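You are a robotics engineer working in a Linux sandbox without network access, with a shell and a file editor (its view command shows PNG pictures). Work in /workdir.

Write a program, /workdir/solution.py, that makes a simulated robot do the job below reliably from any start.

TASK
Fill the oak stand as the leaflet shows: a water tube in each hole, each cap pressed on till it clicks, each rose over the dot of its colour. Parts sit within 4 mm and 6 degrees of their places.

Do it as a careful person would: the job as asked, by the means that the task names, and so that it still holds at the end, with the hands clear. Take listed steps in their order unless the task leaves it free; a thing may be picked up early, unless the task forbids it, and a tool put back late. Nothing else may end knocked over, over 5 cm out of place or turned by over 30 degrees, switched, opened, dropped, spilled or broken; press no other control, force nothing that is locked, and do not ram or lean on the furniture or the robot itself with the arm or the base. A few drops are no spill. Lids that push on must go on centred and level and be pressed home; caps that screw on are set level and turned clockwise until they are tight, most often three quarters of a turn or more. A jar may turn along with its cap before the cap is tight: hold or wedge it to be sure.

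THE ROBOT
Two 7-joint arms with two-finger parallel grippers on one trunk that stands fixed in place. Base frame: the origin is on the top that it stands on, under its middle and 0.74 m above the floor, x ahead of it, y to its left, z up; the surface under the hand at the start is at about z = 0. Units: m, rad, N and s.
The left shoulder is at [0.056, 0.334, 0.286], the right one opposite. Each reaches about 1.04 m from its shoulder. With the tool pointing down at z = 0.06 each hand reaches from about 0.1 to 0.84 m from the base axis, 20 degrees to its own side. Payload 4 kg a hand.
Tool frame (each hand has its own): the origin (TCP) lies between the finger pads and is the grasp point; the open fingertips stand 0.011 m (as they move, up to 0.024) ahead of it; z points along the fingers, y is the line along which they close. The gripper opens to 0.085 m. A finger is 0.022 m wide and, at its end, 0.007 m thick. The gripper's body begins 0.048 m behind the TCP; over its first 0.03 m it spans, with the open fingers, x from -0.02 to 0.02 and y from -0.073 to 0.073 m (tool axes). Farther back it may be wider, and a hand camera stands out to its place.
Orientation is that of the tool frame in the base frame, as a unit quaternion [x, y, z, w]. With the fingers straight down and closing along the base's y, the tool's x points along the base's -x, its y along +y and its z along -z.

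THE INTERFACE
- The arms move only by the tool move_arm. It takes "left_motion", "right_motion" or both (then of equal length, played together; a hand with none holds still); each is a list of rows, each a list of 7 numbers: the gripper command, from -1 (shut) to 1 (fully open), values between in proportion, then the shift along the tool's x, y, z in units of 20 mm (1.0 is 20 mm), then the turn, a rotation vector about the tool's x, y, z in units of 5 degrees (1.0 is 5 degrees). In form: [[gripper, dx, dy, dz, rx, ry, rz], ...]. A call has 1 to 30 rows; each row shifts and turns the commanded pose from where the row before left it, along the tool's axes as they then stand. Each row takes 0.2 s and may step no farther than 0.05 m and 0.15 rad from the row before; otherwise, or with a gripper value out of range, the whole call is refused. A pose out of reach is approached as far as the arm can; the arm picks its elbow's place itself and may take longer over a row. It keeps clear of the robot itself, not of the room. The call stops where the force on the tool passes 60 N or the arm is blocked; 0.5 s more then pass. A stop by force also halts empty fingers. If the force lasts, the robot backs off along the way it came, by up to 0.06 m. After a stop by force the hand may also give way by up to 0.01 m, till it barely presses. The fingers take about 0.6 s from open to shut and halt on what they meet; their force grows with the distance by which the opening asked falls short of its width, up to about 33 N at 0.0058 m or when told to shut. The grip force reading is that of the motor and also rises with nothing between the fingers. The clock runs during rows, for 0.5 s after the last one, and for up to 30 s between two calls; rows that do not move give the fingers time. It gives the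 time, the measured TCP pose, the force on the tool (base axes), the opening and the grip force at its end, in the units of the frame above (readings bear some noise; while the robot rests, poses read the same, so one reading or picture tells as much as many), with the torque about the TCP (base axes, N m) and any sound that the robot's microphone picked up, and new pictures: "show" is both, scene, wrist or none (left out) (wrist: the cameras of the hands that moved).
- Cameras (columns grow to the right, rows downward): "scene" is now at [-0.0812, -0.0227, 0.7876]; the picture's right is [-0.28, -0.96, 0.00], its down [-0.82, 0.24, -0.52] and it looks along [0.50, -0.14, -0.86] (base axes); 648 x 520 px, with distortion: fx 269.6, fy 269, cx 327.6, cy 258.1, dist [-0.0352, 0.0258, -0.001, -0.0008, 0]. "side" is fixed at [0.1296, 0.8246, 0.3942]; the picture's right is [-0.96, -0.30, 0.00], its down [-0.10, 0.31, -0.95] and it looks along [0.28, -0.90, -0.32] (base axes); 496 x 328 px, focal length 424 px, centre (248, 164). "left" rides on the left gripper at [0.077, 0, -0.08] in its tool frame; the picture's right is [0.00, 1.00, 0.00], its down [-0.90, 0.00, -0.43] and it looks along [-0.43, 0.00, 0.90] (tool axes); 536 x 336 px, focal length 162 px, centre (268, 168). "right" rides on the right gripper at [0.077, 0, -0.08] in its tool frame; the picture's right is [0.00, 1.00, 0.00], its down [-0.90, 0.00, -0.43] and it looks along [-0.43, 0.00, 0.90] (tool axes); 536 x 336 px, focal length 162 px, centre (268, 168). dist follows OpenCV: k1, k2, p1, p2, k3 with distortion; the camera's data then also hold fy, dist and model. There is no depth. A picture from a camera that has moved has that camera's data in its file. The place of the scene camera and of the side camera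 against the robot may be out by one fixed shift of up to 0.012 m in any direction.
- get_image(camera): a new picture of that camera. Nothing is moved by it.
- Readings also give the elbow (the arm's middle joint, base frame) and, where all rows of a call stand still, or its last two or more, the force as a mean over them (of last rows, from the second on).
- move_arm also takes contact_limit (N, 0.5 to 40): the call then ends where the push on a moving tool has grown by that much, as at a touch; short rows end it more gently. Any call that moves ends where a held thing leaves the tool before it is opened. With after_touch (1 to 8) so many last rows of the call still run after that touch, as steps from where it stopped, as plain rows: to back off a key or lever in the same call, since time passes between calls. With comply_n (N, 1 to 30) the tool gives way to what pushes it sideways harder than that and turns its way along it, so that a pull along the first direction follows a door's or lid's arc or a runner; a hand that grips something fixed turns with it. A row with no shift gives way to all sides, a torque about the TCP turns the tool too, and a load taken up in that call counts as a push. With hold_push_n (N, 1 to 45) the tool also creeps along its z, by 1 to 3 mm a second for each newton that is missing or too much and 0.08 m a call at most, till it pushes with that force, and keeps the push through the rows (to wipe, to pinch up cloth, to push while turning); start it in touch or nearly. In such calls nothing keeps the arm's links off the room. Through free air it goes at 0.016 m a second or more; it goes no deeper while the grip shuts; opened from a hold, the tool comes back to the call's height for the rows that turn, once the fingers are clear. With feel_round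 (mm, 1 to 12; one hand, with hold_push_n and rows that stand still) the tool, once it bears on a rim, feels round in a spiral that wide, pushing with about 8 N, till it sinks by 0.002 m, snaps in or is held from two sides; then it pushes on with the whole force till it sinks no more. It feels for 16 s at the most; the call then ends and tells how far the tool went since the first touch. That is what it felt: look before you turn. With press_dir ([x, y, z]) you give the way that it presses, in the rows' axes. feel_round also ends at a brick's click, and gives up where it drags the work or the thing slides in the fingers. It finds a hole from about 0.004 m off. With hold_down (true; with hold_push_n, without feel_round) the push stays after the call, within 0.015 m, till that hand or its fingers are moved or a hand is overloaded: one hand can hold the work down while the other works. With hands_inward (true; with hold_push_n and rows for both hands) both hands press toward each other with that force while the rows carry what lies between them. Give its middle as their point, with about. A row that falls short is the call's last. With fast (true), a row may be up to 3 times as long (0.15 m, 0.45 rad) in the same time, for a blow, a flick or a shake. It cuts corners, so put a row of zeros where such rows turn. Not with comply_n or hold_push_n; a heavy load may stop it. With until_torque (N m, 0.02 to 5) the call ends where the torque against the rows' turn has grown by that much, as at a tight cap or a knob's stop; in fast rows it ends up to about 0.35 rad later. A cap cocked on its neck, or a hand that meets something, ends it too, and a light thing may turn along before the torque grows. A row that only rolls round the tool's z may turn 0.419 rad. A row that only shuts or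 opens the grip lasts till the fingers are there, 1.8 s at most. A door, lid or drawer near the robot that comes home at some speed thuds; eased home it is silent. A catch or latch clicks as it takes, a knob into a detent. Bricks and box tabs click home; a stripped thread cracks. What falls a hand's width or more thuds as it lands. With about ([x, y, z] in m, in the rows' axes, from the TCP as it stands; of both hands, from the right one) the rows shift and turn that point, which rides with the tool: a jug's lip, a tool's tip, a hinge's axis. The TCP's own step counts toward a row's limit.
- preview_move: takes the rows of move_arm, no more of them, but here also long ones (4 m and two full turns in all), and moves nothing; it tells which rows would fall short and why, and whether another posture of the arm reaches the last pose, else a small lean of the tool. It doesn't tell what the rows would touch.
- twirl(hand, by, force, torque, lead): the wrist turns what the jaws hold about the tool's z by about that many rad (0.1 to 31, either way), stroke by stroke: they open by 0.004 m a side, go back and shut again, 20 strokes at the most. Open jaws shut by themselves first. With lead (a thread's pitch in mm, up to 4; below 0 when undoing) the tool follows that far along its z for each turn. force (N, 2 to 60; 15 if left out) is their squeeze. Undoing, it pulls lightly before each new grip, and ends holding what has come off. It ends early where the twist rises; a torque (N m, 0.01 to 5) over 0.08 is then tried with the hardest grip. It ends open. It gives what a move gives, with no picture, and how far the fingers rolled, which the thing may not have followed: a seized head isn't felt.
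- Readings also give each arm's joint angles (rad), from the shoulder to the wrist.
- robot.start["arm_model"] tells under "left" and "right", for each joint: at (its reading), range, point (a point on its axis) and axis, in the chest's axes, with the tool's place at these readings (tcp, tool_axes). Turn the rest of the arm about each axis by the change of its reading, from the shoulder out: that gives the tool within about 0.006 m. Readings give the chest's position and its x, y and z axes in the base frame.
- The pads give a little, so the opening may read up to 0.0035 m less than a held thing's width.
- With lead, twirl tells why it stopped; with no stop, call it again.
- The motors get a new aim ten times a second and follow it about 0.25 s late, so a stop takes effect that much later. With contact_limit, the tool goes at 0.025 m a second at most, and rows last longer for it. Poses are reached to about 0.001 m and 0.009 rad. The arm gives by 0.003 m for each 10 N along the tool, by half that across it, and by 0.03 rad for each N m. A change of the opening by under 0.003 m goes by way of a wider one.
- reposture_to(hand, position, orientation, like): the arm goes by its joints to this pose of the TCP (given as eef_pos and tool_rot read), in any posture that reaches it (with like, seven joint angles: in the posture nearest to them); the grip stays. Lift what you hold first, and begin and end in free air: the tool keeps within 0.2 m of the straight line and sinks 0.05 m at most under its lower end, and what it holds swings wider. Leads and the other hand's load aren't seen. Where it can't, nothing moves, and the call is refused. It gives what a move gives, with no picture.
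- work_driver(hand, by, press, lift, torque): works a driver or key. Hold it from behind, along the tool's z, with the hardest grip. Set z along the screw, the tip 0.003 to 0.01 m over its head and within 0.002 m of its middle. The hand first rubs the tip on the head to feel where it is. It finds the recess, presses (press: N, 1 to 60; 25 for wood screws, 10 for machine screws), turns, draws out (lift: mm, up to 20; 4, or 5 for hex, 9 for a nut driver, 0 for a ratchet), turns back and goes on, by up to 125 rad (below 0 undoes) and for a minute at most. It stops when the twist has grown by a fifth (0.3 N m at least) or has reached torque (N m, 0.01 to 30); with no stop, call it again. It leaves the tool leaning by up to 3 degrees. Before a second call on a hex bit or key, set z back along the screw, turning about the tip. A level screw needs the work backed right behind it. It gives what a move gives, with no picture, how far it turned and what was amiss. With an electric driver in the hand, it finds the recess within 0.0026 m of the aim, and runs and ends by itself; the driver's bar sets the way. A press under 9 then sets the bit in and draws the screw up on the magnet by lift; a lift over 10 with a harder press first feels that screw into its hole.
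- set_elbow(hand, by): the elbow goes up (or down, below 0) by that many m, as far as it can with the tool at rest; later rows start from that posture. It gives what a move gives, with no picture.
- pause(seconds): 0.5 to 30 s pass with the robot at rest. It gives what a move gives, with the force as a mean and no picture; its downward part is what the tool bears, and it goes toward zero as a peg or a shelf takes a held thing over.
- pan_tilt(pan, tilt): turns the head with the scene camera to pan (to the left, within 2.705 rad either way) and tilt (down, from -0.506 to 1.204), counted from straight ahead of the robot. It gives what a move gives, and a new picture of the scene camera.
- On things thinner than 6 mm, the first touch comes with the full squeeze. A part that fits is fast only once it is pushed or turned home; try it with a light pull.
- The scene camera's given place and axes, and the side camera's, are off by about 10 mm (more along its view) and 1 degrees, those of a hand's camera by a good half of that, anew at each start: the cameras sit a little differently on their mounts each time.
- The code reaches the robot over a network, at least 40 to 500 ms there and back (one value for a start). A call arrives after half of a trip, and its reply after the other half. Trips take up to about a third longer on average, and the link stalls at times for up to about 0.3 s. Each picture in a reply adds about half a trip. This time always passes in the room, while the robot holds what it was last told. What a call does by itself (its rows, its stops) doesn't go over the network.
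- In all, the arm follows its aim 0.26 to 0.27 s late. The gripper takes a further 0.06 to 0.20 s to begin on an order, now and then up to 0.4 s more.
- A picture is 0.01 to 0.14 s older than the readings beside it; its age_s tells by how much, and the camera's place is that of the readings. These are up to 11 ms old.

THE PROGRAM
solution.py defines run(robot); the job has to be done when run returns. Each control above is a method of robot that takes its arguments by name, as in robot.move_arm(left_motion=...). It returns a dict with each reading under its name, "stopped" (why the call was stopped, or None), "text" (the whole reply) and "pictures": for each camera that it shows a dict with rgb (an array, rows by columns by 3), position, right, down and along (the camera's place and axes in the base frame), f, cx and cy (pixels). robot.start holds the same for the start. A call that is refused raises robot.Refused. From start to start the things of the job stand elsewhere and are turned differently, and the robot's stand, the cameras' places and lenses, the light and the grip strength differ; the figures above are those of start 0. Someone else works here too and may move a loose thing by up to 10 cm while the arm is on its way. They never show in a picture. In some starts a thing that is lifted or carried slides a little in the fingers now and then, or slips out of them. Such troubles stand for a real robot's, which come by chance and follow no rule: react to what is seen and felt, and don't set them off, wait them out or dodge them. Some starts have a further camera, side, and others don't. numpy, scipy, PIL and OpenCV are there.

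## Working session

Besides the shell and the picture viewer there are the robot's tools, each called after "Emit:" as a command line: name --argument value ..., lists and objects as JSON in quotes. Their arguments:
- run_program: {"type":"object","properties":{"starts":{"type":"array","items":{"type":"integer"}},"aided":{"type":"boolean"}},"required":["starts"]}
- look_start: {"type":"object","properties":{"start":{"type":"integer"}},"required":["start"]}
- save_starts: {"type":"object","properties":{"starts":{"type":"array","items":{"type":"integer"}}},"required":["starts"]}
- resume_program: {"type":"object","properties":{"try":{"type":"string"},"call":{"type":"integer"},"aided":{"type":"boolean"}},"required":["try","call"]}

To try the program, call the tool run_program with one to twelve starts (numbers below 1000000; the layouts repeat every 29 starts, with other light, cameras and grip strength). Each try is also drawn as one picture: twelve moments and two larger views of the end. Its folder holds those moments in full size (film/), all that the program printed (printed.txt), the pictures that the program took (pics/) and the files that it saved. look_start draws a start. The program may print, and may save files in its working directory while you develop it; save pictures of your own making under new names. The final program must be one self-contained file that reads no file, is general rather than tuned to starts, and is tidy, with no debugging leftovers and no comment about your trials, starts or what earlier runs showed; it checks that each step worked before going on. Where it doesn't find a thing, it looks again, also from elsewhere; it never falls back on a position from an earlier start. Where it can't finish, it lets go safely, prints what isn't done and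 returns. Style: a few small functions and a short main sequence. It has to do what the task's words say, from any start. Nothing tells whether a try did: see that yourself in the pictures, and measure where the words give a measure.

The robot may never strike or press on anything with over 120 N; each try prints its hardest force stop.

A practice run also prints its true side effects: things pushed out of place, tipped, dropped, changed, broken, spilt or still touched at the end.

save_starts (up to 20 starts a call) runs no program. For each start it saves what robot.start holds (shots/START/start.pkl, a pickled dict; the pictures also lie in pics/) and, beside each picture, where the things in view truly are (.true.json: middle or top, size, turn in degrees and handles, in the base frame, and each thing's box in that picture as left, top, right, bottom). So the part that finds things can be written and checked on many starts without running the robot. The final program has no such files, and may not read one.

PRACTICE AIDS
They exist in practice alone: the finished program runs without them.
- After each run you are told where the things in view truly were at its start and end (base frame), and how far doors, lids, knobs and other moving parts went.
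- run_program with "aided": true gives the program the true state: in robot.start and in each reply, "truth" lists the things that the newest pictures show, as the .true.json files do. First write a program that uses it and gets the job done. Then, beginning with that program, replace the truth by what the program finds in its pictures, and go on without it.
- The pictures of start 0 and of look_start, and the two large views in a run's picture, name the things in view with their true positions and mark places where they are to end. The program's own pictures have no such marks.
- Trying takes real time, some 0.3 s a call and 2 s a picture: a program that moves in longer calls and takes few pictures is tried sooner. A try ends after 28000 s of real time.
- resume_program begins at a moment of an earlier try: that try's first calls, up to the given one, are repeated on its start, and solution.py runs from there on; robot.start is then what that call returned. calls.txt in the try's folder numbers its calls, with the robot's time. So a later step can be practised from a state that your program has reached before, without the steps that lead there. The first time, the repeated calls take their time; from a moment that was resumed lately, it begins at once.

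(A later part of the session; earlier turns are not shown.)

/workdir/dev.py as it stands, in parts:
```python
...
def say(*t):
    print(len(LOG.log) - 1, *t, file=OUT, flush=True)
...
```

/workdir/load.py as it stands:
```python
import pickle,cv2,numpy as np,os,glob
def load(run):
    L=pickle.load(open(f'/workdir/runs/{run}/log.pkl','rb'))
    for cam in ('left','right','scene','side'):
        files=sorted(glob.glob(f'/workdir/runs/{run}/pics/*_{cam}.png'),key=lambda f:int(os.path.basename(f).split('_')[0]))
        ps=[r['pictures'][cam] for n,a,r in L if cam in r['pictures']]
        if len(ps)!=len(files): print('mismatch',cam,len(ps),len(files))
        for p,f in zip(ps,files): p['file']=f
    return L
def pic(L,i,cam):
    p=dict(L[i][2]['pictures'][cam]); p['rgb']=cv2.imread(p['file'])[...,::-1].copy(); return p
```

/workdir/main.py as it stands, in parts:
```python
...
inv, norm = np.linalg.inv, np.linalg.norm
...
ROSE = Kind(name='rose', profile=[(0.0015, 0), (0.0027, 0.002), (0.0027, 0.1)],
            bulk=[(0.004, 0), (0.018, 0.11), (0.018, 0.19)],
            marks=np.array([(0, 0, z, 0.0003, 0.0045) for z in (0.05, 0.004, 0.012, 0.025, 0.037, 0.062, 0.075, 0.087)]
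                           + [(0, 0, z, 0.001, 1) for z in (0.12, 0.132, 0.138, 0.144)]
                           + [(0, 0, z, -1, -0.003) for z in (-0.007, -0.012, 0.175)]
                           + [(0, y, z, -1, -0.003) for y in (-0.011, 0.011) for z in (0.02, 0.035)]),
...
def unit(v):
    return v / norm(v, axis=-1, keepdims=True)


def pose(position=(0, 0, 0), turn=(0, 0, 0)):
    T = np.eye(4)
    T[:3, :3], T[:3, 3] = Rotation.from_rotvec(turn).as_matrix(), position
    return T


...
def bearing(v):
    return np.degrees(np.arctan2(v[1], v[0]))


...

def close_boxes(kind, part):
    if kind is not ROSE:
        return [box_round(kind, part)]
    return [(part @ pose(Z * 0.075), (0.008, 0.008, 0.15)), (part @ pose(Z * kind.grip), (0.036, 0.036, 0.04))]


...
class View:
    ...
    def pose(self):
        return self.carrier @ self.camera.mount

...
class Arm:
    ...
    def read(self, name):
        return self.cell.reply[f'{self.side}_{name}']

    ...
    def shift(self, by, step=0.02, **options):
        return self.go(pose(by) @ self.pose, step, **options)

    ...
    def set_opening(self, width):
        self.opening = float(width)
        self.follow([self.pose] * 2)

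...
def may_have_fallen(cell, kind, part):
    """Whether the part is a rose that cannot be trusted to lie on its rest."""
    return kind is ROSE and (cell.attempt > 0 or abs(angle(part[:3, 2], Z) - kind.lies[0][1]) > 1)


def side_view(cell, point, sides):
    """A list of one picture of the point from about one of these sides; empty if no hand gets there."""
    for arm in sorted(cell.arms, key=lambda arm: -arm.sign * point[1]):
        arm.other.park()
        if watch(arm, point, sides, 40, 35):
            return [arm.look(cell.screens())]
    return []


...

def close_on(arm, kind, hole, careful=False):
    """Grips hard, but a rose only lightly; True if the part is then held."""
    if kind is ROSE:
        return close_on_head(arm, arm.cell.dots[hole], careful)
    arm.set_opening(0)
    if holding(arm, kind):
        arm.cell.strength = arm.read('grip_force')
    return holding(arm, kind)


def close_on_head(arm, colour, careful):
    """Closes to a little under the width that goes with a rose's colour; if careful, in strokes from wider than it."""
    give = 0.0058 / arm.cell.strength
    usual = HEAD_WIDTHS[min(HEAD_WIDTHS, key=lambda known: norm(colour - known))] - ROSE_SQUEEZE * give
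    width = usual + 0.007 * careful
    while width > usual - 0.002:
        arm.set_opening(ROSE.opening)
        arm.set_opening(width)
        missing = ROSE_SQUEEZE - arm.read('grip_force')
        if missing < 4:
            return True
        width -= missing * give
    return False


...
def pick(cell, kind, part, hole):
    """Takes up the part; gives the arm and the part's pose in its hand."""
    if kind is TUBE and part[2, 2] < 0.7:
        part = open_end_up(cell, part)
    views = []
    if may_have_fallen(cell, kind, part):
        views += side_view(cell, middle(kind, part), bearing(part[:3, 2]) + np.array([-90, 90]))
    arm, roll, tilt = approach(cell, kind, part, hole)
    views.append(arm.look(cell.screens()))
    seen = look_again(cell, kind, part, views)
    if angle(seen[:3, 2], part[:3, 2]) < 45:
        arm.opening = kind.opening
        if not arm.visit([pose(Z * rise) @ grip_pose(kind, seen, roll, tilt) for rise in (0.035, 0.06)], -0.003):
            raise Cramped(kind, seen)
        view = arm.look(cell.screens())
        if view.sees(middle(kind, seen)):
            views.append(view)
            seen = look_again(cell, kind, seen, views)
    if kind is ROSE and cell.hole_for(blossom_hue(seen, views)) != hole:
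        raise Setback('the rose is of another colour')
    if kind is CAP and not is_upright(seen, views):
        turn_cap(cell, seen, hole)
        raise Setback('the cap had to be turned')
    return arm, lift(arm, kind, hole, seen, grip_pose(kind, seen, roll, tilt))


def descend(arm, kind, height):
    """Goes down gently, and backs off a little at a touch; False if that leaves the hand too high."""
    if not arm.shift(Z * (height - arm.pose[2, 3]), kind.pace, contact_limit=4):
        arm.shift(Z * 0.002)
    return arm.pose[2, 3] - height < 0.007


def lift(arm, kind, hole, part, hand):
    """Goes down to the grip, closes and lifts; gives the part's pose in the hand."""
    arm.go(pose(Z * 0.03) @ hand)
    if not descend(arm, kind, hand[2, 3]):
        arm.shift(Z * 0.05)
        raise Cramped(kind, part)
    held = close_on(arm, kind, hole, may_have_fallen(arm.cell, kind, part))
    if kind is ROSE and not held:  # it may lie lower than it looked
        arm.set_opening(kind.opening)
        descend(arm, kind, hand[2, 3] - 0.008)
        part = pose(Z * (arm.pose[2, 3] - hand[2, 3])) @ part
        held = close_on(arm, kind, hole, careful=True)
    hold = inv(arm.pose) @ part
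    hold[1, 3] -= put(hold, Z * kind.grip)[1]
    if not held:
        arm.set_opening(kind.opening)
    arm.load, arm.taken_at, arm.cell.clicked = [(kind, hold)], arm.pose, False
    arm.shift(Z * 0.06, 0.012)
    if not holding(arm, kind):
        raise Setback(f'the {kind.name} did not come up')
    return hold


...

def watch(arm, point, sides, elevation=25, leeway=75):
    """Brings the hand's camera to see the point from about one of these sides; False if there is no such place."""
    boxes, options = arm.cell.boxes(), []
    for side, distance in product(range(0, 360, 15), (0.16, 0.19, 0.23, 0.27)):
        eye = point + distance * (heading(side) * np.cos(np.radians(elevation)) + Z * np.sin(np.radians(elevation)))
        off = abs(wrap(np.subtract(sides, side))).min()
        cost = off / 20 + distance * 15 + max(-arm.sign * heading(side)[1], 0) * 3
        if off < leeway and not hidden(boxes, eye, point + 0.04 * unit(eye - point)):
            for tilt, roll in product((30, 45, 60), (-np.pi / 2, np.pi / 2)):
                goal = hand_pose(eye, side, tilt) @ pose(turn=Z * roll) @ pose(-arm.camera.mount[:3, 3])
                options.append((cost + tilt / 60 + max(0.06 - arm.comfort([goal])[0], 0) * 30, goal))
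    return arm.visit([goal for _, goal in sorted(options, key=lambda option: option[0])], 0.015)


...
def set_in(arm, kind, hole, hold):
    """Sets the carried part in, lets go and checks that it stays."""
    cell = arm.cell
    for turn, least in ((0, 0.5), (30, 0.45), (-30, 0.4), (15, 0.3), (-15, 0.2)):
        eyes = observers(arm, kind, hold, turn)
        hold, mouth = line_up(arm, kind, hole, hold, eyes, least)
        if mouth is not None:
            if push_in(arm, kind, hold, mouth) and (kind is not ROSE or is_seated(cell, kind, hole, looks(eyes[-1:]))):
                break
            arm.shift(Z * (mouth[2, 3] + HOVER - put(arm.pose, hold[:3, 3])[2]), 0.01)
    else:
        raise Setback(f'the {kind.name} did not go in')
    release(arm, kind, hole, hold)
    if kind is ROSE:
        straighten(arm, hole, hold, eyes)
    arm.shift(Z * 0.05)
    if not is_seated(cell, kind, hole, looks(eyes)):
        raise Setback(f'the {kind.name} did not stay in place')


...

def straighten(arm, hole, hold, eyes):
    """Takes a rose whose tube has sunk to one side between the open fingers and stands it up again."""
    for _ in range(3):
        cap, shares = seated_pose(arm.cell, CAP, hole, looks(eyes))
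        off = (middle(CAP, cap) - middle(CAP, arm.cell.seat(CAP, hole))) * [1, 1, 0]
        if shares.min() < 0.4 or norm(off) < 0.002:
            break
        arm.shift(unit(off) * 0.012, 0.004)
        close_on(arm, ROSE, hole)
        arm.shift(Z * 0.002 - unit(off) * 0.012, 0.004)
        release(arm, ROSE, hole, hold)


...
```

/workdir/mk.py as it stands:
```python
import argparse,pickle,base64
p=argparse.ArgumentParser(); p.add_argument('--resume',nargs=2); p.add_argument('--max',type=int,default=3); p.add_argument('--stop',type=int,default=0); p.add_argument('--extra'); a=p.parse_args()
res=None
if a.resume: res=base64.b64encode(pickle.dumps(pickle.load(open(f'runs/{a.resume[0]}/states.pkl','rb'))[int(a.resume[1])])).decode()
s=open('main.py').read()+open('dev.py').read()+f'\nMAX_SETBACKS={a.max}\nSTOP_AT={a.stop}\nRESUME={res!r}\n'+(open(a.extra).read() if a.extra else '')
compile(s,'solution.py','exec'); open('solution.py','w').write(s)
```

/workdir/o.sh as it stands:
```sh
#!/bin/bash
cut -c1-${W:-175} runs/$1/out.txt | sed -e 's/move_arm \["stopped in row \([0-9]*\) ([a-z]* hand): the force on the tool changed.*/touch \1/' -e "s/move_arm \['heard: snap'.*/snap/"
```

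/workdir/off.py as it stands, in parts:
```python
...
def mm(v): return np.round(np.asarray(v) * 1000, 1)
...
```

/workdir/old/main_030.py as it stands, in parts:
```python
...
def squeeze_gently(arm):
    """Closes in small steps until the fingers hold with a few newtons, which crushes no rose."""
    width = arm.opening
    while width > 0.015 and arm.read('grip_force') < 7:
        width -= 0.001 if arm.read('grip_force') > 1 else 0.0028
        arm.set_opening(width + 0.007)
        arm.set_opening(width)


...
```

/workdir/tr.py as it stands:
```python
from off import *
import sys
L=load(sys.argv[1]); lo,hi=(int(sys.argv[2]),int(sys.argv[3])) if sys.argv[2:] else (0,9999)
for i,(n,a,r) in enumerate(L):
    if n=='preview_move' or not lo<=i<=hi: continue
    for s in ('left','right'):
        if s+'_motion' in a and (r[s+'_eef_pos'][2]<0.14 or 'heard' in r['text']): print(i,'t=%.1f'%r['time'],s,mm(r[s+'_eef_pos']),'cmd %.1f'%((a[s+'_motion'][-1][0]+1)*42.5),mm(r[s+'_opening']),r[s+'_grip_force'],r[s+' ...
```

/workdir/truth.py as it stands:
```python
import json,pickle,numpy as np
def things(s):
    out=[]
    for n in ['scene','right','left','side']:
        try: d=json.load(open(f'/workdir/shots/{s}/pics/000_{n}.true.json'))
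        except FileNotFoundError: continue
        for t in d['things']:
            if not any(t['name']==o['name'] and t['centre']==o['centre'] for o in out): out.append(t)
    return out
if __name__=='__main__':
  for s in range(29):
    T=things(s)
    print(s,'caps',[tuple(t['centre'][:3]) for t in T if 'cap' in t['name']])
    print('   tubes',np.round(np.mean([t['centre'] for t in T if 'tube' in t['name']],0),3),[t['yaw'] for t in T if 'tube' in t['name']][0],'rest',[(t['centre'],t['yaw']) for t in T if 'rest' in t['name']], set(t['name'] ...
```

Emit:
resume_program --try "045_start297" --call 469 --aided true

```text
start 297: the program ran to its end; ended at 824 s after 24 calls; force stops 0; side effects: tube rose0 broken; tube rose0 is still touched; picture: runs/051_start297/film.png
truly, at the start (base frame, m): water tube middle [0.176, 0.286, 0.045], turned -57.0 degrees; single rose middle [0.47, -0.444, 0.027], turned -88.0 degrees; water tube middle [0.206, 0.239, 0.045], turned -57.0 degrees; single rose middle [0.461, -0.217, 0.026], turned -81.0 degrees; water tube middle [0.236, 0.192, 0.045], turned -57.0 degrees; single rose middle [0.472, -0.518, 0.027], turned -86.0 degrees; water tube middle [0.238, 0.293, 0.045], turned -57.0 degrees; single rose middle [0.465, -0.297, 0.027], turned -89.0 degrees; water tube middle [0.268, 0.245, 0.045], turned -57.0 degrees; single rose middle [0.467, -0.37, 0.029], turned -84.0 degrees; pierced cap middle [0.467, -0.09, 0.007], turned -177.0 degrees; pierced cap middle [0.316, -0.023, 0.007], turned 73.0 degrees; pierced cap middle [0.421, -0.113, 0.007], turned 20.0 degrees; pierced cap middle [0.392, 0.142, 0.009], turned 0.0 degrees; pierced cap middle [0.398, 0.244, 0.007], turned 50.0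 degrees; stem rest middle [0.474, -0.37, 0.018], turned -88.0 degrees
truly, at the end (base frame, m): water tube middle [0.266, -0.057, 0.052], turned -27.0 degrees; single rose middle [0.431, -0.394, 0.08], turned -56.0 degrees; water tube middle [0.264, -0.202, 0.052], turned -42.0 degrees; single rose middle [0.461, -0.217, 0.026], turned -81.0 degrees; water tube middle [0.264, -0.274, 0.052], turned -80.0 degrees; single rose middle [0.472, -0.518, 0.027], turned -86.0 degrees; water tube middle [0.266, 0.014, 0.052], turned 20.0 degrees; single rose middle [0.464, -0.297, 0.027], turned -89.0 degrees; water tube middle [0.265, -0.129, 0.052], turned -63.0 degrees; single rose middle [0.462, -0.368, 0.029], turned -83.0 degrees; pierced cap middle [0.265, -0.129, 0.09], turned -176.0 degrees; pierced cap middle [0.264, -0.274, 0.09], turned -128.0 degrees; pierced cap middle [0.264, -0.202, 0.09], turned 22.0 degrees; pierced cap middle [0.266, -0.057, 0.09], turned -5.0 degrees; pierced cap middle [0.266, 0.014, 0.09], turned 51.0 degrees; stem rest middle [0.474, -0.37, 0.018], turned -88.0 degrees
stopped early
```

```bash
cd /workdir; W=260 ./o.sh 051_start297; ls runs/051_start297/pics; python3 - <<'E'
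import cv2, numpy as np, glob
fs=sorted(glob.glob('runs/051_start297/pics/*_right.png'))[-8:]
ims=[cv2.resize(cv2.imread(f)[60:300,150:390],None,fx=2,fy=2,interpolation=cv2.INTER_CUBIC) for f in fs]
while len(ims)<8: ims.append(ims[0]*0)
cv2.imwrite('v/a.png',np.vstack([np.hstack(ims[:4]),np.hstack(ims[4:])]))
E
```

```text
0 STATE [2, 2, 2, 2, 2] t=787 cpu 0
3   watch True right -44 wanted [-50. 130.] dist 159.9 tilt 30 [-0.   1.1  0.7  1.1 -0.7  1.6 -1.7]
6 PICK rose 0 right (0, -75) [ 363.6 -458.1    4.5] lean 72.0@40 t=801
7   measure rose [ 357.7 -450.7   24.9] lean 81.0@35 moved [-11.5   5.4   5.7] turned 10.0 [0.98 1.  ] err [-0.7  0.5 -0.2] true tilt 81
10   measure rose [ 357.8 -450.7   25. ] lean 80.9@35 moved [-0.1 -0.2  0.1] turned 0.1 [0.98 1.   1.  ] err [-0.5  0.3 -0. ] true tilt 81
12 ABOVE [ 494.4 -353.9   92.5] 52.3 0.1 [0.4, 0.1, -0.9] [435, -397, 40]t81/-56.0 [461, -217, 26]t94/-81.0 [472, -518, 27]t94/-86.0 [465, -297, 27]t94/-89.0 [467, -371, 29]t93/-85.0
12 {'name': 'single rose', 'centre': [0.435, -0.397, 0.04], 'size': [0.052, 0.035, 0.191], 'yaw': -56.0, 'tilt': 81, 'foot_top_z': [0.005, 0.076]}
14 DOWN [ 494.2 -353.3   62.4] 52.3 0.0 [0.1, -0.4, 1.4] [435, -396, 40]t81/-57.0 [461, -217, 26]t94/-81.0 [472, -518, 27]t94/-86.0 [465, -297, 27]t94/-89.0 [467, -371, 29]t93/-85.0
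16 AT [ 494.3 -353.    62. ] 46.5 0.4 [-0.2, -0.3, 0.8] [433, -395, 41]t81/-55.0 [461, -217, 26]t94/-81.0 [472, -518, 27]t94/-86.0 [464, -297, 27]t94/-89.0 [464, -368, 29]t92/-83.0
18 AT [ 494.3 -353.    62. ] 43.2 2.1 [0.4, 0.5, 1.5] [432, -395, 41]t81/-56.0 [461, -217, 26]t94/-81.0 [472, -518, 27]t94/-86.0 [464, -297, 27]t94/-89.0 [463, -367, 29]t93/-82.0
20     . move_arm ['stopped in row 1 (right hand): the held thing left the tool; the commanded pose is now the measured one']
20 AT [ 494.1 -353.2   61.6] 44.4 0.2 [-0.9, -0.3, 0.2] [431, -395, 40]t80/-57.0 [461, -217, 26]t94/-81.0 [472, -518, 27]t94/-86.0 [464, -297, 27]t94/-89.0 [462, -368, 29]t93/-83.0
22 AT [ 494.5 -353.3   61.8] 38.5 9.6 [0.4, -0.3, 0.1] [431, -394, 41]t81/-56.0 [461, -217, 26]t94/-81.0 [472, -518, 27]t94/-86.0 [464, -297, 27]t94/-89.0 [462, -367, 29]t93/-82.0
24 UP [ 494.5 -353.   100.9] 38.5 9.4 [0.4, -0.3, 0.6] [431, -394, 80]t81/-56.0 [461, -217, 26]t94/-81.0 [472, -518, 27]t94/-86.0 [464, -297, 27]t94/-89.0 [462, -368, 29]t93/-83.0
520_right.json
520_right.png
524_right.json
524_right.png
527_right.json
527_right.png
530_right.json
530_right.png
532_right.json
532_right.png
534_right.json
534_right.png
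536_right.json
536_right.png
538_right.json
538_right.png
540_right.json
540_right.png
542_right.json
542_right.png
544_right.json
544_right.png
```

View /workdir/v/a.png

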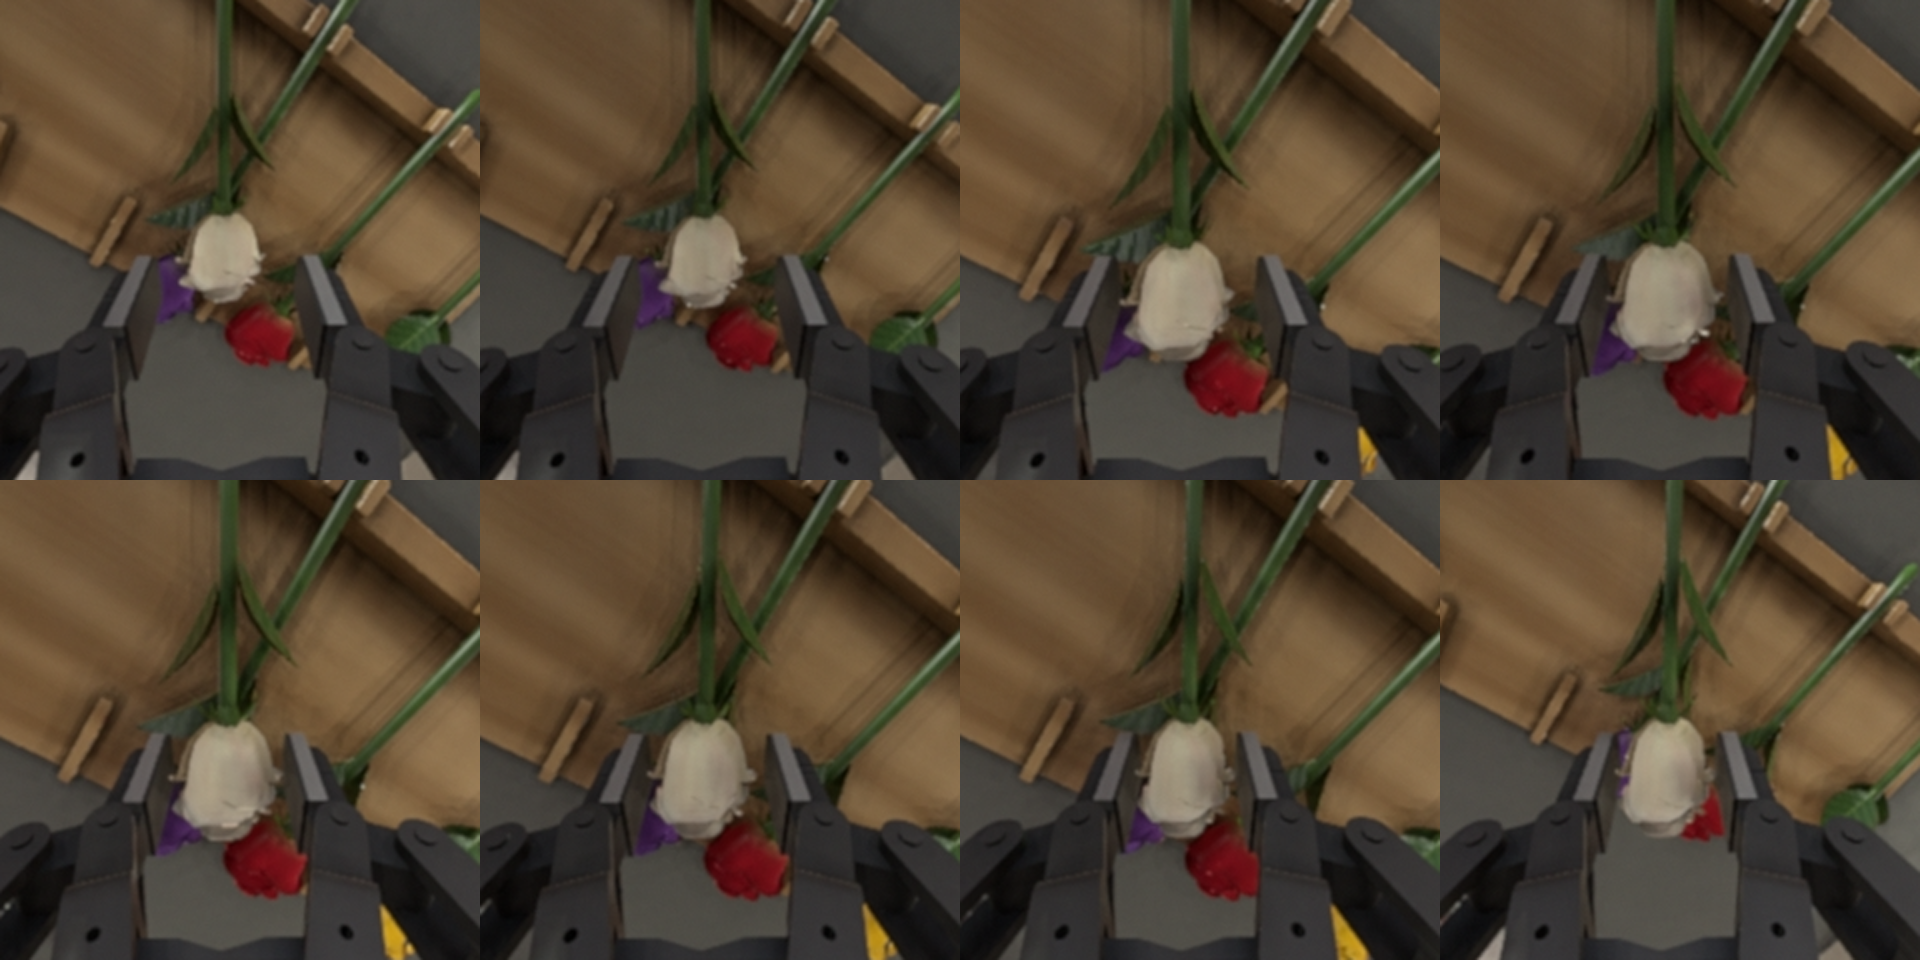

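```bash
cd /workdir; grep -h "closed" runs/04[25]_*/out.txt | awk '{printf "%s/%s/%s  ", $3,$4,$5; if (NR%8==0) print ""}'; echo; grep -h closed runs/04[678]_*/out.txt; python3 - <<'E'
from off import *
L=load('051_start297')
for i in range(14,25):
    n,a,r=L[i]; print(i, r['time'], round((a['right_motion'][-1][0]+1)*42.5,1), len(a['right_motion']), mm(r['right_opening']), r['right_grip_force'], r['right_force'], r['right_torque'], [l for l in r['text'].split('\n') if 'heard' in l or 'stopp' in l])
print(pickle.load(open('runs/045_start297/states.pkl','rb'))[469]['strength'])
E
cat sq.py | head -40
```

```text
38.3/41.5/5.1  36.1/40.2/9.6  35.5/39.2/8.4  35.5/40.1/8.7  31.5/35.7/7.3  39.3/42.9/12.6  37.1/39.5/6.8  36.5/39.3/11.7  
36.5/39.5/10.4  32.5/35.1/8.2  39.1/42.4/9.9  36.9/40.2/9.4  36.3/39.7/9.3  36.3/39.6/8.9  32.3/35.2/6.9  38.9/42.9/9.8  
36.7/40.7/11.7  36.1/39.5/7.8  36.1/39.4/7.8  32.1/34.9/7.7  38.3/42.1/10.0  36.1/40.4/13.6  35.5/39.2/10.2  35.5/39.7/11.4  
31.5/34.7/10.4  38.9/42.5/7.9  38.9/41.7/6.7  36.7/40.3/9.4  36.7/40.5/9.2  36.1/39.5/8.2  36.1/38.7/6.3  36.1/39.9/7.7  
32.1/37.1/13.8  39.2/41.4/10.0  37.0/39.9/11.9  36.4/38.9/12.3  36.4/39.6/10.0  32.4/34.5/8.2  39.1/41.8/11.3  36.1/36.3/0.2  
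36.1/36.6/0.4  39.1/40.9/8.4  36.9/40.4/12.7  36.3/39.0/14.2  36.3/39.5/10.6  32.3/34.9/12.8  39.1/42.4/13.4  36.9/40.2/14.5  
36.3/39.1/9.7  36.3/39.7/10.0  32.3/34.6/7.9  39.3/41.8/9.3  37.1/40.0/11.9  36.5/38.9/9.6  36.5/39.1/8.0  32.5/34.2/8.9  
39.1/42.7/10.8  36.9/40.3/12.0  36.3/39.2/8.8  36.3/39.9/8.5  32.3/35.2/7.4  39.1/42.8/11.5  36.9/39.9/6.9  36.3/39.1/8.6  
36.3/39.7/8.5  32.3/34.9/8.8  
15   closed 36.1 36.9 1.0
23   closed 36.1 37.1 1.8
15   closed 36.1 38.1 5.5
14 811.5 52.0 1 52.3 0.0 [0.1, -0.4, 1.4] [-0.04, -0.01, 0.05] []
15 812.9 46.0 2 46.5 0.3 [0.0, -0.6, 0.9] [0.0, -0.02, 0.02] []
16 813.8 46.0 1 46.5 0.4 [-0.2, -0.3, 0.8] [-0.03, -0.02, 0.02] []
17 814.9 42.5 2 43.2 1.4 [-0.8, -0.5, 0.7] [0.0, 0.0, 0.02] []
18 815.7 42.5 1 43.2 2.1 [0.4, 0.5, 1.5] [-0.01, -0.02, 0.04] []
19 817.7 39.0 2 40.7 0.5 [0.8, 1.6, 0.3] [0.0, -0.01, 0.02] []
20 818.4 39.0 1 44.4 0.2 [-0.9, -0.3, 0.2] [0.02, -0.02, 0.02] ['stopped in row 1 (right hand): the held thing left the tool; the commanded pose is now the measured one']
21 820.3 36.0 2 38.5 10.1 [-0.5, -0.3, 0.5] [0.0, -0.02, 0.01] []
22 821.1 36.0 1 38.5 9.6 [0.4, -0.3, 0.1] [0.0, 0.01, -0.01] []
23 822.6 36.0 4 38.5 9.8 [-0.5, 0.7, -0.1] [-0.04, -0.01, -0.04] []
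24 823.4 36.0 1 38.5 9.4 [0.4, -0.3, 0.6] [-0.02, 0.02, 0.03] []
38.6
import sys,re
from load import load
for run in sys.argv[1:]:
    L=load(run); txt=open(f'runs/{run}/out.txt').read()
    for m in re.finditer(r'(\d+) PICK rose (\d) (\w+)',txt):
        i=int(m.group(1)); s=m.group(3); out=[]; 
        for j in range(i,min(i+60,len(L))):
            n,a,r=L[j]
            if n!='move_arm' or s+'_motion' not in a: continue
            ask=(a[s+'_motion'][-1][0]+1)*42.5
            if r[s+'_grip_force']>0.4: out.append(f"{ask:.1f}>{r[s+'_opening']*1000:.1f}/{r[s+'_grip_force']}"+('!' if 'left the tool' in r['text'] else '')+('T' if 'force on the tool' in r['text'] else ''))
            if out and ask>51: break
        print(run,m.group(2),*out[:9],'max',max([float(re.sub('[!T]','',o.split('/')[1])) for o in out] or [0]))
```

```bash
cd /workdir; python3 - <<'E'
s=open('main.py').read()
def rep(a,b):
    global s
    assert s.count(a)==1,(s.count(a),a)
    s=s.replace(a,b)
rep("    while width > usual - 0.002:\n","    while width > usual - 0.007:\n")
rep("""    if kind is ROSE and not held:  # it may lie lower than it looked
        arm.set_opening(kind.opening)
        descend(arm, kind, hand[2, 3] - 0.008)
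        part = pose(Z * (arm.pose[2, 3] - hand[2, 3])) @ part
        held = close_on(arm, kind, hole, careful=True)
""","")
rep("def side_view(cell, point, sides):","def side_view(cell, point, sides, gap=0.015):")
rep("if watch(arm, point, sides, 40, 35):","if watch(arm, point, sides, 40, 35, gap):")
rep("def watch(arm, point, sides, elevation=25, leeway=75):","def watch(arm, point, sides, elevation=25, leeway=75, gap=0.015):")
rep("key=lambda option: option[0])], 0.015)","key=lambda option: option[0])], gap)")
rep("bearing(part[:3, 2]) + np.array([-90, 90]))","bearing(part[:3, 2]) + np.array([-90, 90]), 0.04)")
open('main.py','w').write(s)
E
python3 mk.py --resume 045_start297 469 --stop 11 --max 2
```

```text
(no output)
```

Emit:
resume_program --try "045_start297" --call 469 --aided true

```text
start 297: the program ran to its end; ended at 867 s after 52 calls; force stops 0; side effects: none; picture: runs/052_start297/film.png
truly, at the start (base frame, m): water tube middle [0.176, 0.286, 0.045], turned -57.0 degrees; single rose middle [0.47, -0.444, 0.027], turned -88.0 degrees; water tube middle [0.206, 0.239, 0.045], turned -57.0 degrees; single rose middle [0.461, -0.217, 0.026], turned -81.0 degrees; water tube middle [0.236, 0.192, 0.045], turned -57.0 degrees; single rose middle [0.472, -0.518, 0.027], turned -86.0 degrees; water tube middle [0.238, 0.293, 0.045], turned -57.0 degrees; single rose middle [0.465, -0.297, 0.027], turned -89.0 degrees; water tube middle [0.268, 0.245, 0.045], turned -57.0 degrees; single rose middle [0.467, -0.37, 0.029], turned -84.0 degrees; pierced cap middle [0.467, -0.09, 0.007], turned -177.0 degrees; pierced cap middle [0.316, -0.023, 0.007], turned 73.0 degrees; pierced cap middle [0.421, -0.113, 0.007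], turned 20.0 degrees; pierced cap middle [0.392, 0.142, 0.009], turned 0.0 degrees; pierced cap middle [0.398, 0.244, 0.007], turned 50.0 degrees; stem rest middle [0.474, -0.37, 0.018], turned -88.0 degrees
truly, at the end (base frame, m): water tube middle [0.266, -0.057, 0.052], turned -27.0 degrees; single rose middle [0.267, 0.015, 0.111], turned 22.0 degrees; water tube middle [0.264, -0.202, 0.052], turned -42.0 degrees; single rose middle [0.461, -0.216, 0.026], turned -81.0 degrees; water tube middle [0.264, -0.274, 0.052], turned -80.0 degrees; single rose middle [0.472, -0.517, 0.027], turned -87.0 degrees; water tube middle [0.266, 0.015, 0.052], turned 20.0 degrees; single rose middle [0.464, -0.297, 0.027], turned -89.0 degrees; water tube middle [0.265, -0.129, 0.052], turned -63.0 degrees; single rose middle [0.46, -0.366, 0.029], turned -81.0 degrees; pierced cap middle [0.265, -0.129, 0.09], turned -176.0 degrees; pierced cap middle [0.264, -0.274, 0.09], turned -128.0 degrees; pierced cap middle [0.264, -0.202, 0.09], turned 22.0 degrees; pierced cap middle [0.266, -0.057, 0.09], turned -5.0 degrees; pierced cap middle [0.266, 0.015, 0.09], turned 51.0 degrees; tube block middle [0.23, 0.254, 0.015], turned -57.0 degrees
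stopped early
```

```bash
cd /workdir; W=200 ./o.sh 052_start297;  python3 tr.py 052_start297 0 36 | cut -c1-130
```

```text
0 STATE [2, 2, 2, 2, 2] t=787 cpu 0
2   watch True right -60 wanted [-50. 130.] dist 231.3 tilt 30 [-0.6  0.9  0.1  1.3 -0.2  1.5  1.3]
5 PICK rose 0 right (0, -75) [ 363.6 -458.1    4.5] lean 72.0@40 t=799
6   measure rose [ 357.8 -450.4   25.1] lean 81.0@35 moved [-11.6   5.4   6. ] turned 10.1 [1. 1.] err [-0.5  0.7 -0.1] true tilt 81
9   measure rose [ 357.9 -450.5   25.2] lean 81.0@35 moved [-0.2 -0.3  0.1] turned 0.1 [1. 1. 1.] err [-0.3  0.4  0.1] true tilt 81
29   closed 35.2 37.1 6.2
30   picked 37.1 6.1
32   carried [273.4   5.6 311.8] cam -46 37.1 6.0 [ 0.4  0.6  0.1  1.8 -1.   1.7 -0.6]
34   watch True left 45 wanted [-137.   43.] dist 157.9 tilt 30 [-0.1  0.4 -0.4  2.1 -0.4  1.   0.8]
36   measure rose [247.1 -53.9 158.9] lean 24.6@79 moved [4.  2.8 3. ] turned 24.5 [0.98 0.69] err [ 1.8  0.8 -0.7] true tilt 25
39   measure rose [265.8  14.  140.8] lean 0.9@164 moved [1.4 1.2 0.6] turned 0.9 [1. 1.] err [0.4 1.4 0.8] true tilt 1
44   push True foot [ -1.4  -0.3 -80.7] F [0.6, 0.2, 2.2]
45   seated rose [-0.7  0.5 -0. ] [0.77] err [ 2.4  1.6 -0. ] true tilt 0
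45   is_seated True err [ 3.1  1.1 -0. ] true tilt 0
49   seated cap [ 0.3  0.2 -0.4] [0.92 0.94] err [-0.5 -0.7 -0.9] true tilt 0
52   seated rose [ 3.   0.4 -0. ] [0.74] err [ 1.1 -0.5 -2. ] true tilt 2
52   is_seated True err [-1.9 -0.9 -2. ] true tilt 2
52 STATE [3, 2, 2, 2, 2] t=867 cpu 2
2 t=792.2 right [ 434.9 -552.6  112.8] cmd 85.0 85.1 0.0 [0.2, 0.1, 0.9] {} []
3 t=793.0 right [ 434.9 -552.   112.2] cmd 85.0 85.1 0.0 [0.1, 0.2, 0.7] {'show': 'wrist'} []
8 t=802.4 right [ 494.6 -354.2   94.5] cmd 52.0 52.1 0.0 [-0.3, 0.0, -0.7] {} []
9 t=803.2 right [ 494.7 -354.1   95. ] cmd 52.0 52.1 0.1 [-0.1, -0.3, 1.5] {'show': 'wrist'} []
10 t=804.3 right [ 494.6 -355.1   92.7] cmd 52.0 52.1 0.1 [0.0, 0.4, 1.0] {} []
11 t=808.1 right [ 494.  -354.1   62.8] cmd 52.0 52.1 0.0 [-0.1, 0.5, -0.2] {'contact_limit': 4} []
12 t=809.2 right [ 494.2 -353.9   63.1] cmd 52.0 52.1 0.0 [-0.5, -0.4, 0.5] {} []
13 t=810.4 right [ 494.6 -354.1   63.6] cmd 46.1 46.5 0.8 [0.5, -0.3, 1.1] {} []
14 t=811.6 right [ 494.5 -354.1   63.5] cmd 52.0 52.3 0.0 [-0.1, -0.7, 0.1] {} []
15 t=812.8 right [ 494.7 -354.1   63.7] cmd 44.7 44.5 0.2 [0.3, 0.9, 1.8] {} []
16 t=814.1 right [ 494.7 -354.1   63.6] cmd 52.0 52.6 0.1 [0.0, 0.2, -0.3] {} []
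17 t=815.3 right [ 494.7 -354.1   63.7] cmd 43.2 43.8 0.2 [0.5, -1.1, 0.2] {} []
18 t=816.5 right [ 494.7 -354.1   63.7] cmd 52.0 52.4 0.0 [-0.8, -0.5, 0.4] {} []
19 t=817.9 right [ 494.8 -354.1   63.8] cmd 41.8 41.9 0.2 [0.6, 0.4, 1.5] {} []
20 t=819.2 right [ 494.8 -354.1   63.7] cmd 52.0 52.4 0.1 [1.6, 0.3, 0.1] {} []
21 t=820.6 right [ 494.9 -354.1   63.8] cmd 40.3 40.1 0.1 [0.0, 0.1, 0.3] {} []
22 t=821.8 right [ 494.7 -354.    63.6] cmd 52.0 52.5 0.0 [0.0, -0.7, -1.1] {} []
23 t=823.2 right [ 494.9 -354.1   63.9] cmd 38.8 38.9 0.3 [0.5, -0.8, 1.0] {} []
24 t=824.5 right [ 494.5 -353.6   63.5] cmd 52.0 51.7 0.0 [-0.6, 0.1, 0.7] {} []
25 t=825.7 right [ 494.7 -353.8   63.8] cmd 37.4 38.4 1.0 [1.1, -1.8, 1.0] {} []
26 t=827.1 right [ 494.5 -353.7   63.4] cmd 52.0 51.8 0.0 [0.0, 0.5, -0.6] {} []
27 t=828.4 right [ 495.2 -354.1   63.6] cmd 36.0 37.1 4.9 [-0.7, 0.0, 2.4] {} []
28 t=829.8 right [ 494.7 -354.2   63. ] cmd 52.0 52.1 0.1 [-0.2, 0.7, -0.5] {} []
29 t=831.5 right [ 494.3 -354.    63.5] cmd 35.2 37.1 6.2 [1.0, -0.3, 0.6] {} []
30 t=833.4 right [ 494.4 -354.1  123.5] cmd 35.2 37.1 6.1 [0.4, -0.7, -0.5] {} []
```

```bash
cd /workdir; python3 - <<'E'
s=open('main.py').read()
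def rep(a,b):
    global s
    assert s.count(a)==1,(s.count(a),a)
    s=s.replace(a,b)
rep("def close_on(arm, kind, hole, careful=False):","def close_on(arm, kind, hole, part):")
rep("return close_on_head(arm, arm.cell.dots[hole], careful)","return close_on_head(arm, arm.cell.dots[hole], may_have_fallen(arm.cell, kind, part))")
rep("held = close_on(arm, kind, hole, may_have_fallen(arm.cell, kind, part))","held = close_on(arm, kind, hole, part)")
rep("""    release(arm, kind, hole, hold)
    if kind is ROSE:
        straighten(arm, hole, hold, eyes)
""","""    width = arm.opening
    release(arm, kind, hole, hold)
    if kind is ROSE:
        straighten(arm, hole, hold, width, eyes)
""")
rep("def straighten(arm, hole, hold, eyes):","def straighten(arm, hole, hold, width, eyes):")
rep("""        arm.shift(unit(off) * 0.012, 0.004)
        close_on(arm, ROSE, hole)
        arm.shift(Z * 0.002 - unit(off) * 0.012, 0.004)
""","""        to_head = unit(off) * min(2.5 * norm(off), 0.012)
        arm.shift(to_head, 0.004)
        arm.set_opening(ROSE.opening)
        arm.set_opening(width)
        arm.shift(Z * 0.002 - to_head, 0.004)
""")
rep("""def close_boxes(kind, part):
""",'''def close_boxes(kind, part):
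    """Boxes that fit the part closely; a rose has one for its stem and one for its head."""
''')
rep("""Closes to a little under the width that goes with a rose's colour; if careful, in strokes from wider than it.""",
    """Closes in strokes till the squeeze is right, from the width that goes with the colour or, if careful, wider.""")
open('main.py','w').write(s)
E
awk 'length>120' main.py; python3 -m pyflakes main.py 2>&1 | head; cat > x6.py <<'E'
TIPS = {0: 0.0145, 1: -0.021}
_release = release
def release(arm, kind, hole, hold):
    _release(arm, kind, hole, hold)
    if kind is ROSE and hole in TIPS:
        by = arm.pose[:3, 1] * TIPS.pop(hole)
        arm.shift(by, 0.003); arm.shift(-by, 0.003); say('TIPPED')
E
python3 mk.py --resume 045_start297 469 --stop 12 --max 2 --extra x6.py
```

```text
python3.13: No module named pyflakes
```

Emit:
resume_program --try "045_start297" --call 469 --aided true

```text
start 297: the program ran to its end; ended at 949 s after 105 calls; force stops 0; side effects: none; picture: runs/053_start297/film.png
truly, at the start (base frame, m): water tube middle [0.176, 0.286, 0.045], turned -57.0 degrees; single rose middle [0.47, -0.444, 0.027], turned -88.0 degrees; water tube middle [0.206, 0.239, 0.045], turned -57.0 degrees; single rose middle [0.461, -0.217, 0.026], turned -81.0 degrees; water tube middle [0.236, 0.192, 0.045], turned -57.0 degrees; single rose middle [0.472, -0.518, 0.027], turned -86.0 degrees; water tube middle [0.238, 0.293, 0.045], turned -57.0 degrees; single rose middle [0.465, -0.297, 0.027], turned -89.0 degrees; water tube middle [0.268, 0.245, 0.045], turned -57.0 degrees; single rose middle [0.467, -0.37, 0.029], turned -84.0 degrees; pierced cap middle [0.467, -0.09, 0.007], turned -177.0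 degrees; pierced cap middle [0.316, -0.023, 0.007], turned 73.0 degrees; pierced cap middle [0.421, -0.113, 0.007], turned 20.0 degrees; pierced cap middle [0.392, 0.142, 0.009], turned 0.0 degrees; pierced cap middle [0.398, 0.244, 0.007], turned 50.0 degrees; stem rest middle [0.474, -0.37, 0.018], turned -88.0 degrees
truly, at the end (base frame, m): water tube middle [0.265, -0.058, 0.052], turned -30.0 degrees; single rose middle [0.266, 0.015, 0.11], turned 19.0 degrees; water tube middle [0.264, -0.202, 0.052], turned -42.0 degrees; single rose middle [0.268, -0.058, 0.11], turned -6.0 degrees; water tube middle [0.264, -0.274, 0.052], turned -80.0 degrees; single rose middle [0.471, -0.516, 0.027], turned -86.0 degrees; water tube middle [0.266, 0.014, 0.052], turned 19.0 degrees; single rose middle [0.463, -0.296, 0.027], turned -89.0 degrees; water tube middle [0.265, -0.129, 0.052], turned -63.0 degrees; single rose middle [0.459, -0.365, 0.03], turned -81.0 degrees; pierced cap middle [0.265, -0.129, 0.09], turned -176.0 degrees; pierced cap middle [0.264, -0.274, 0.09], turned -128.0 degrees; pierced cap middle [0.264, -0.202, 0.09], turned 22.0 degrees; pierced cap middle [0.266, -0.058, 0.09], turned -7.0 degrees; pierced cap middle [0.266, 0.015, 0.09], turned 51.0 degrees; cork mat middle [0.364, 0.051, 0.002], turned -69.0 degrees
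stopped early
```

```bash
cd /workdir; W=170 ./o.sh 053_start297 | grep -v "watch\|measure" | tail -40; python3 -c "
import ast,sys
src=open('main.py').read(); t=ast.parse(src)
import re
names=[n.name for n in ast.walk(t) if isinstance(n,(ast.FunctionDef,ast.ClassDef))]
print([n for n in names if len(re.findall(r'\b'+n+r'\b',src))<2])"
```

```text
0 STATE [2, 2, 2, 2, 2] t=787 cpu 0
5 PICK rose 0 right (0, -75) [ 363.6 -458.1    4.5] lean 72.0@40 t=799
29   closed 35.0 36.6 7.3
30   picked 36.6 6.7
32   carried [273.5   4.3 314.3] cam -43 36.6 6.6 [ 0.4  0.6  0.1  1.8 -1.   1.7 -0.6]
43   push True foot [  0.5   0.3 -80.2] F [0.4, 0.2, -0.2]
44   seated rose [ 0.   0.8 -0. ] [0.82] err [ 1.1  1.8 -2. ] true tilt 1
44   is_seated True err [ 1.1  1.1 -2. ] true tilt 1
48 TIPPED
50   seated cap [ 0.5  0.  -0.1] [0.91 0.9 ] err [-0.4 -0.9 -0.6] true tilt 0
53   seated rose [ 1.5  1.1 -0. ] [0.56] err [ 0.6  0.2 -1. ] true tilt 2
53   seated rose [-0.1 -0.2 -0. ] [0.68] err [-1.  -1.1 -1. ] true tilt 2
53   is_seated True err [-0.9 -0.9 -1. ] true tilt 2
53 STATE [3, 2, 2, 2, 2] t=870 cpu 2
57 PICK rose 1 right (0, -90) [ 370.6 -229.4   32.1] lean 93.5@8 t=879
63     . touch 16
66   closed 36.9 40.1 15.6
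67   picked 40.1 16.1
69   carried [273.4 -71.6 308.7] cam 62 40.1 14.9 [ 0.1  0.7  0.1  2.1 -1.   1.8 -0.3]
76   push True foot [ -0.9   0.2 -80.6] F [0.7, 0.3, -1.2]
77   seated rose [-0.5  0.7 -0. ] [0.85] err [-0.4 -1.3 -1. ] true tilt 0
77   is_seated True err [ 0.1 -1.9 -1. ] true tilt 0
82 TIPPED
84   seated cap [ 2.3 -0.  -0.2] [0.81 0.93] err [ 0.3 -1.2 -0.7] true tilt 2
92   seated cap [ 2.3 -0.1 -0.2] [0.81 0.89] err [ 0.2 -0.3 -0.7] true tilt 2
102   seated cap [ 0.7 -0.9 -0.2] [0.69 0.93] err [-0.3 -1.  -0.7] true tilt 0
105   seated rose [0. 0. 0.] [0.] err [-2.9  0.1 -1. ] true tilt 1
105   seated rose [ 1.1 -1.2 -0. ] [0.81] err [-1.8 -1.1 -1. ] true tilt 1
105   is_seated True err [-2.9  0.1 -1. ] true tilt 1
105 STATE [3, 3, 2, 2, 2] t=949 cpu 4
[]
```

```bash
cd /workdir; cp main.py solution.py; cp main.py old/main_054.py
```

```text
(no output)
```

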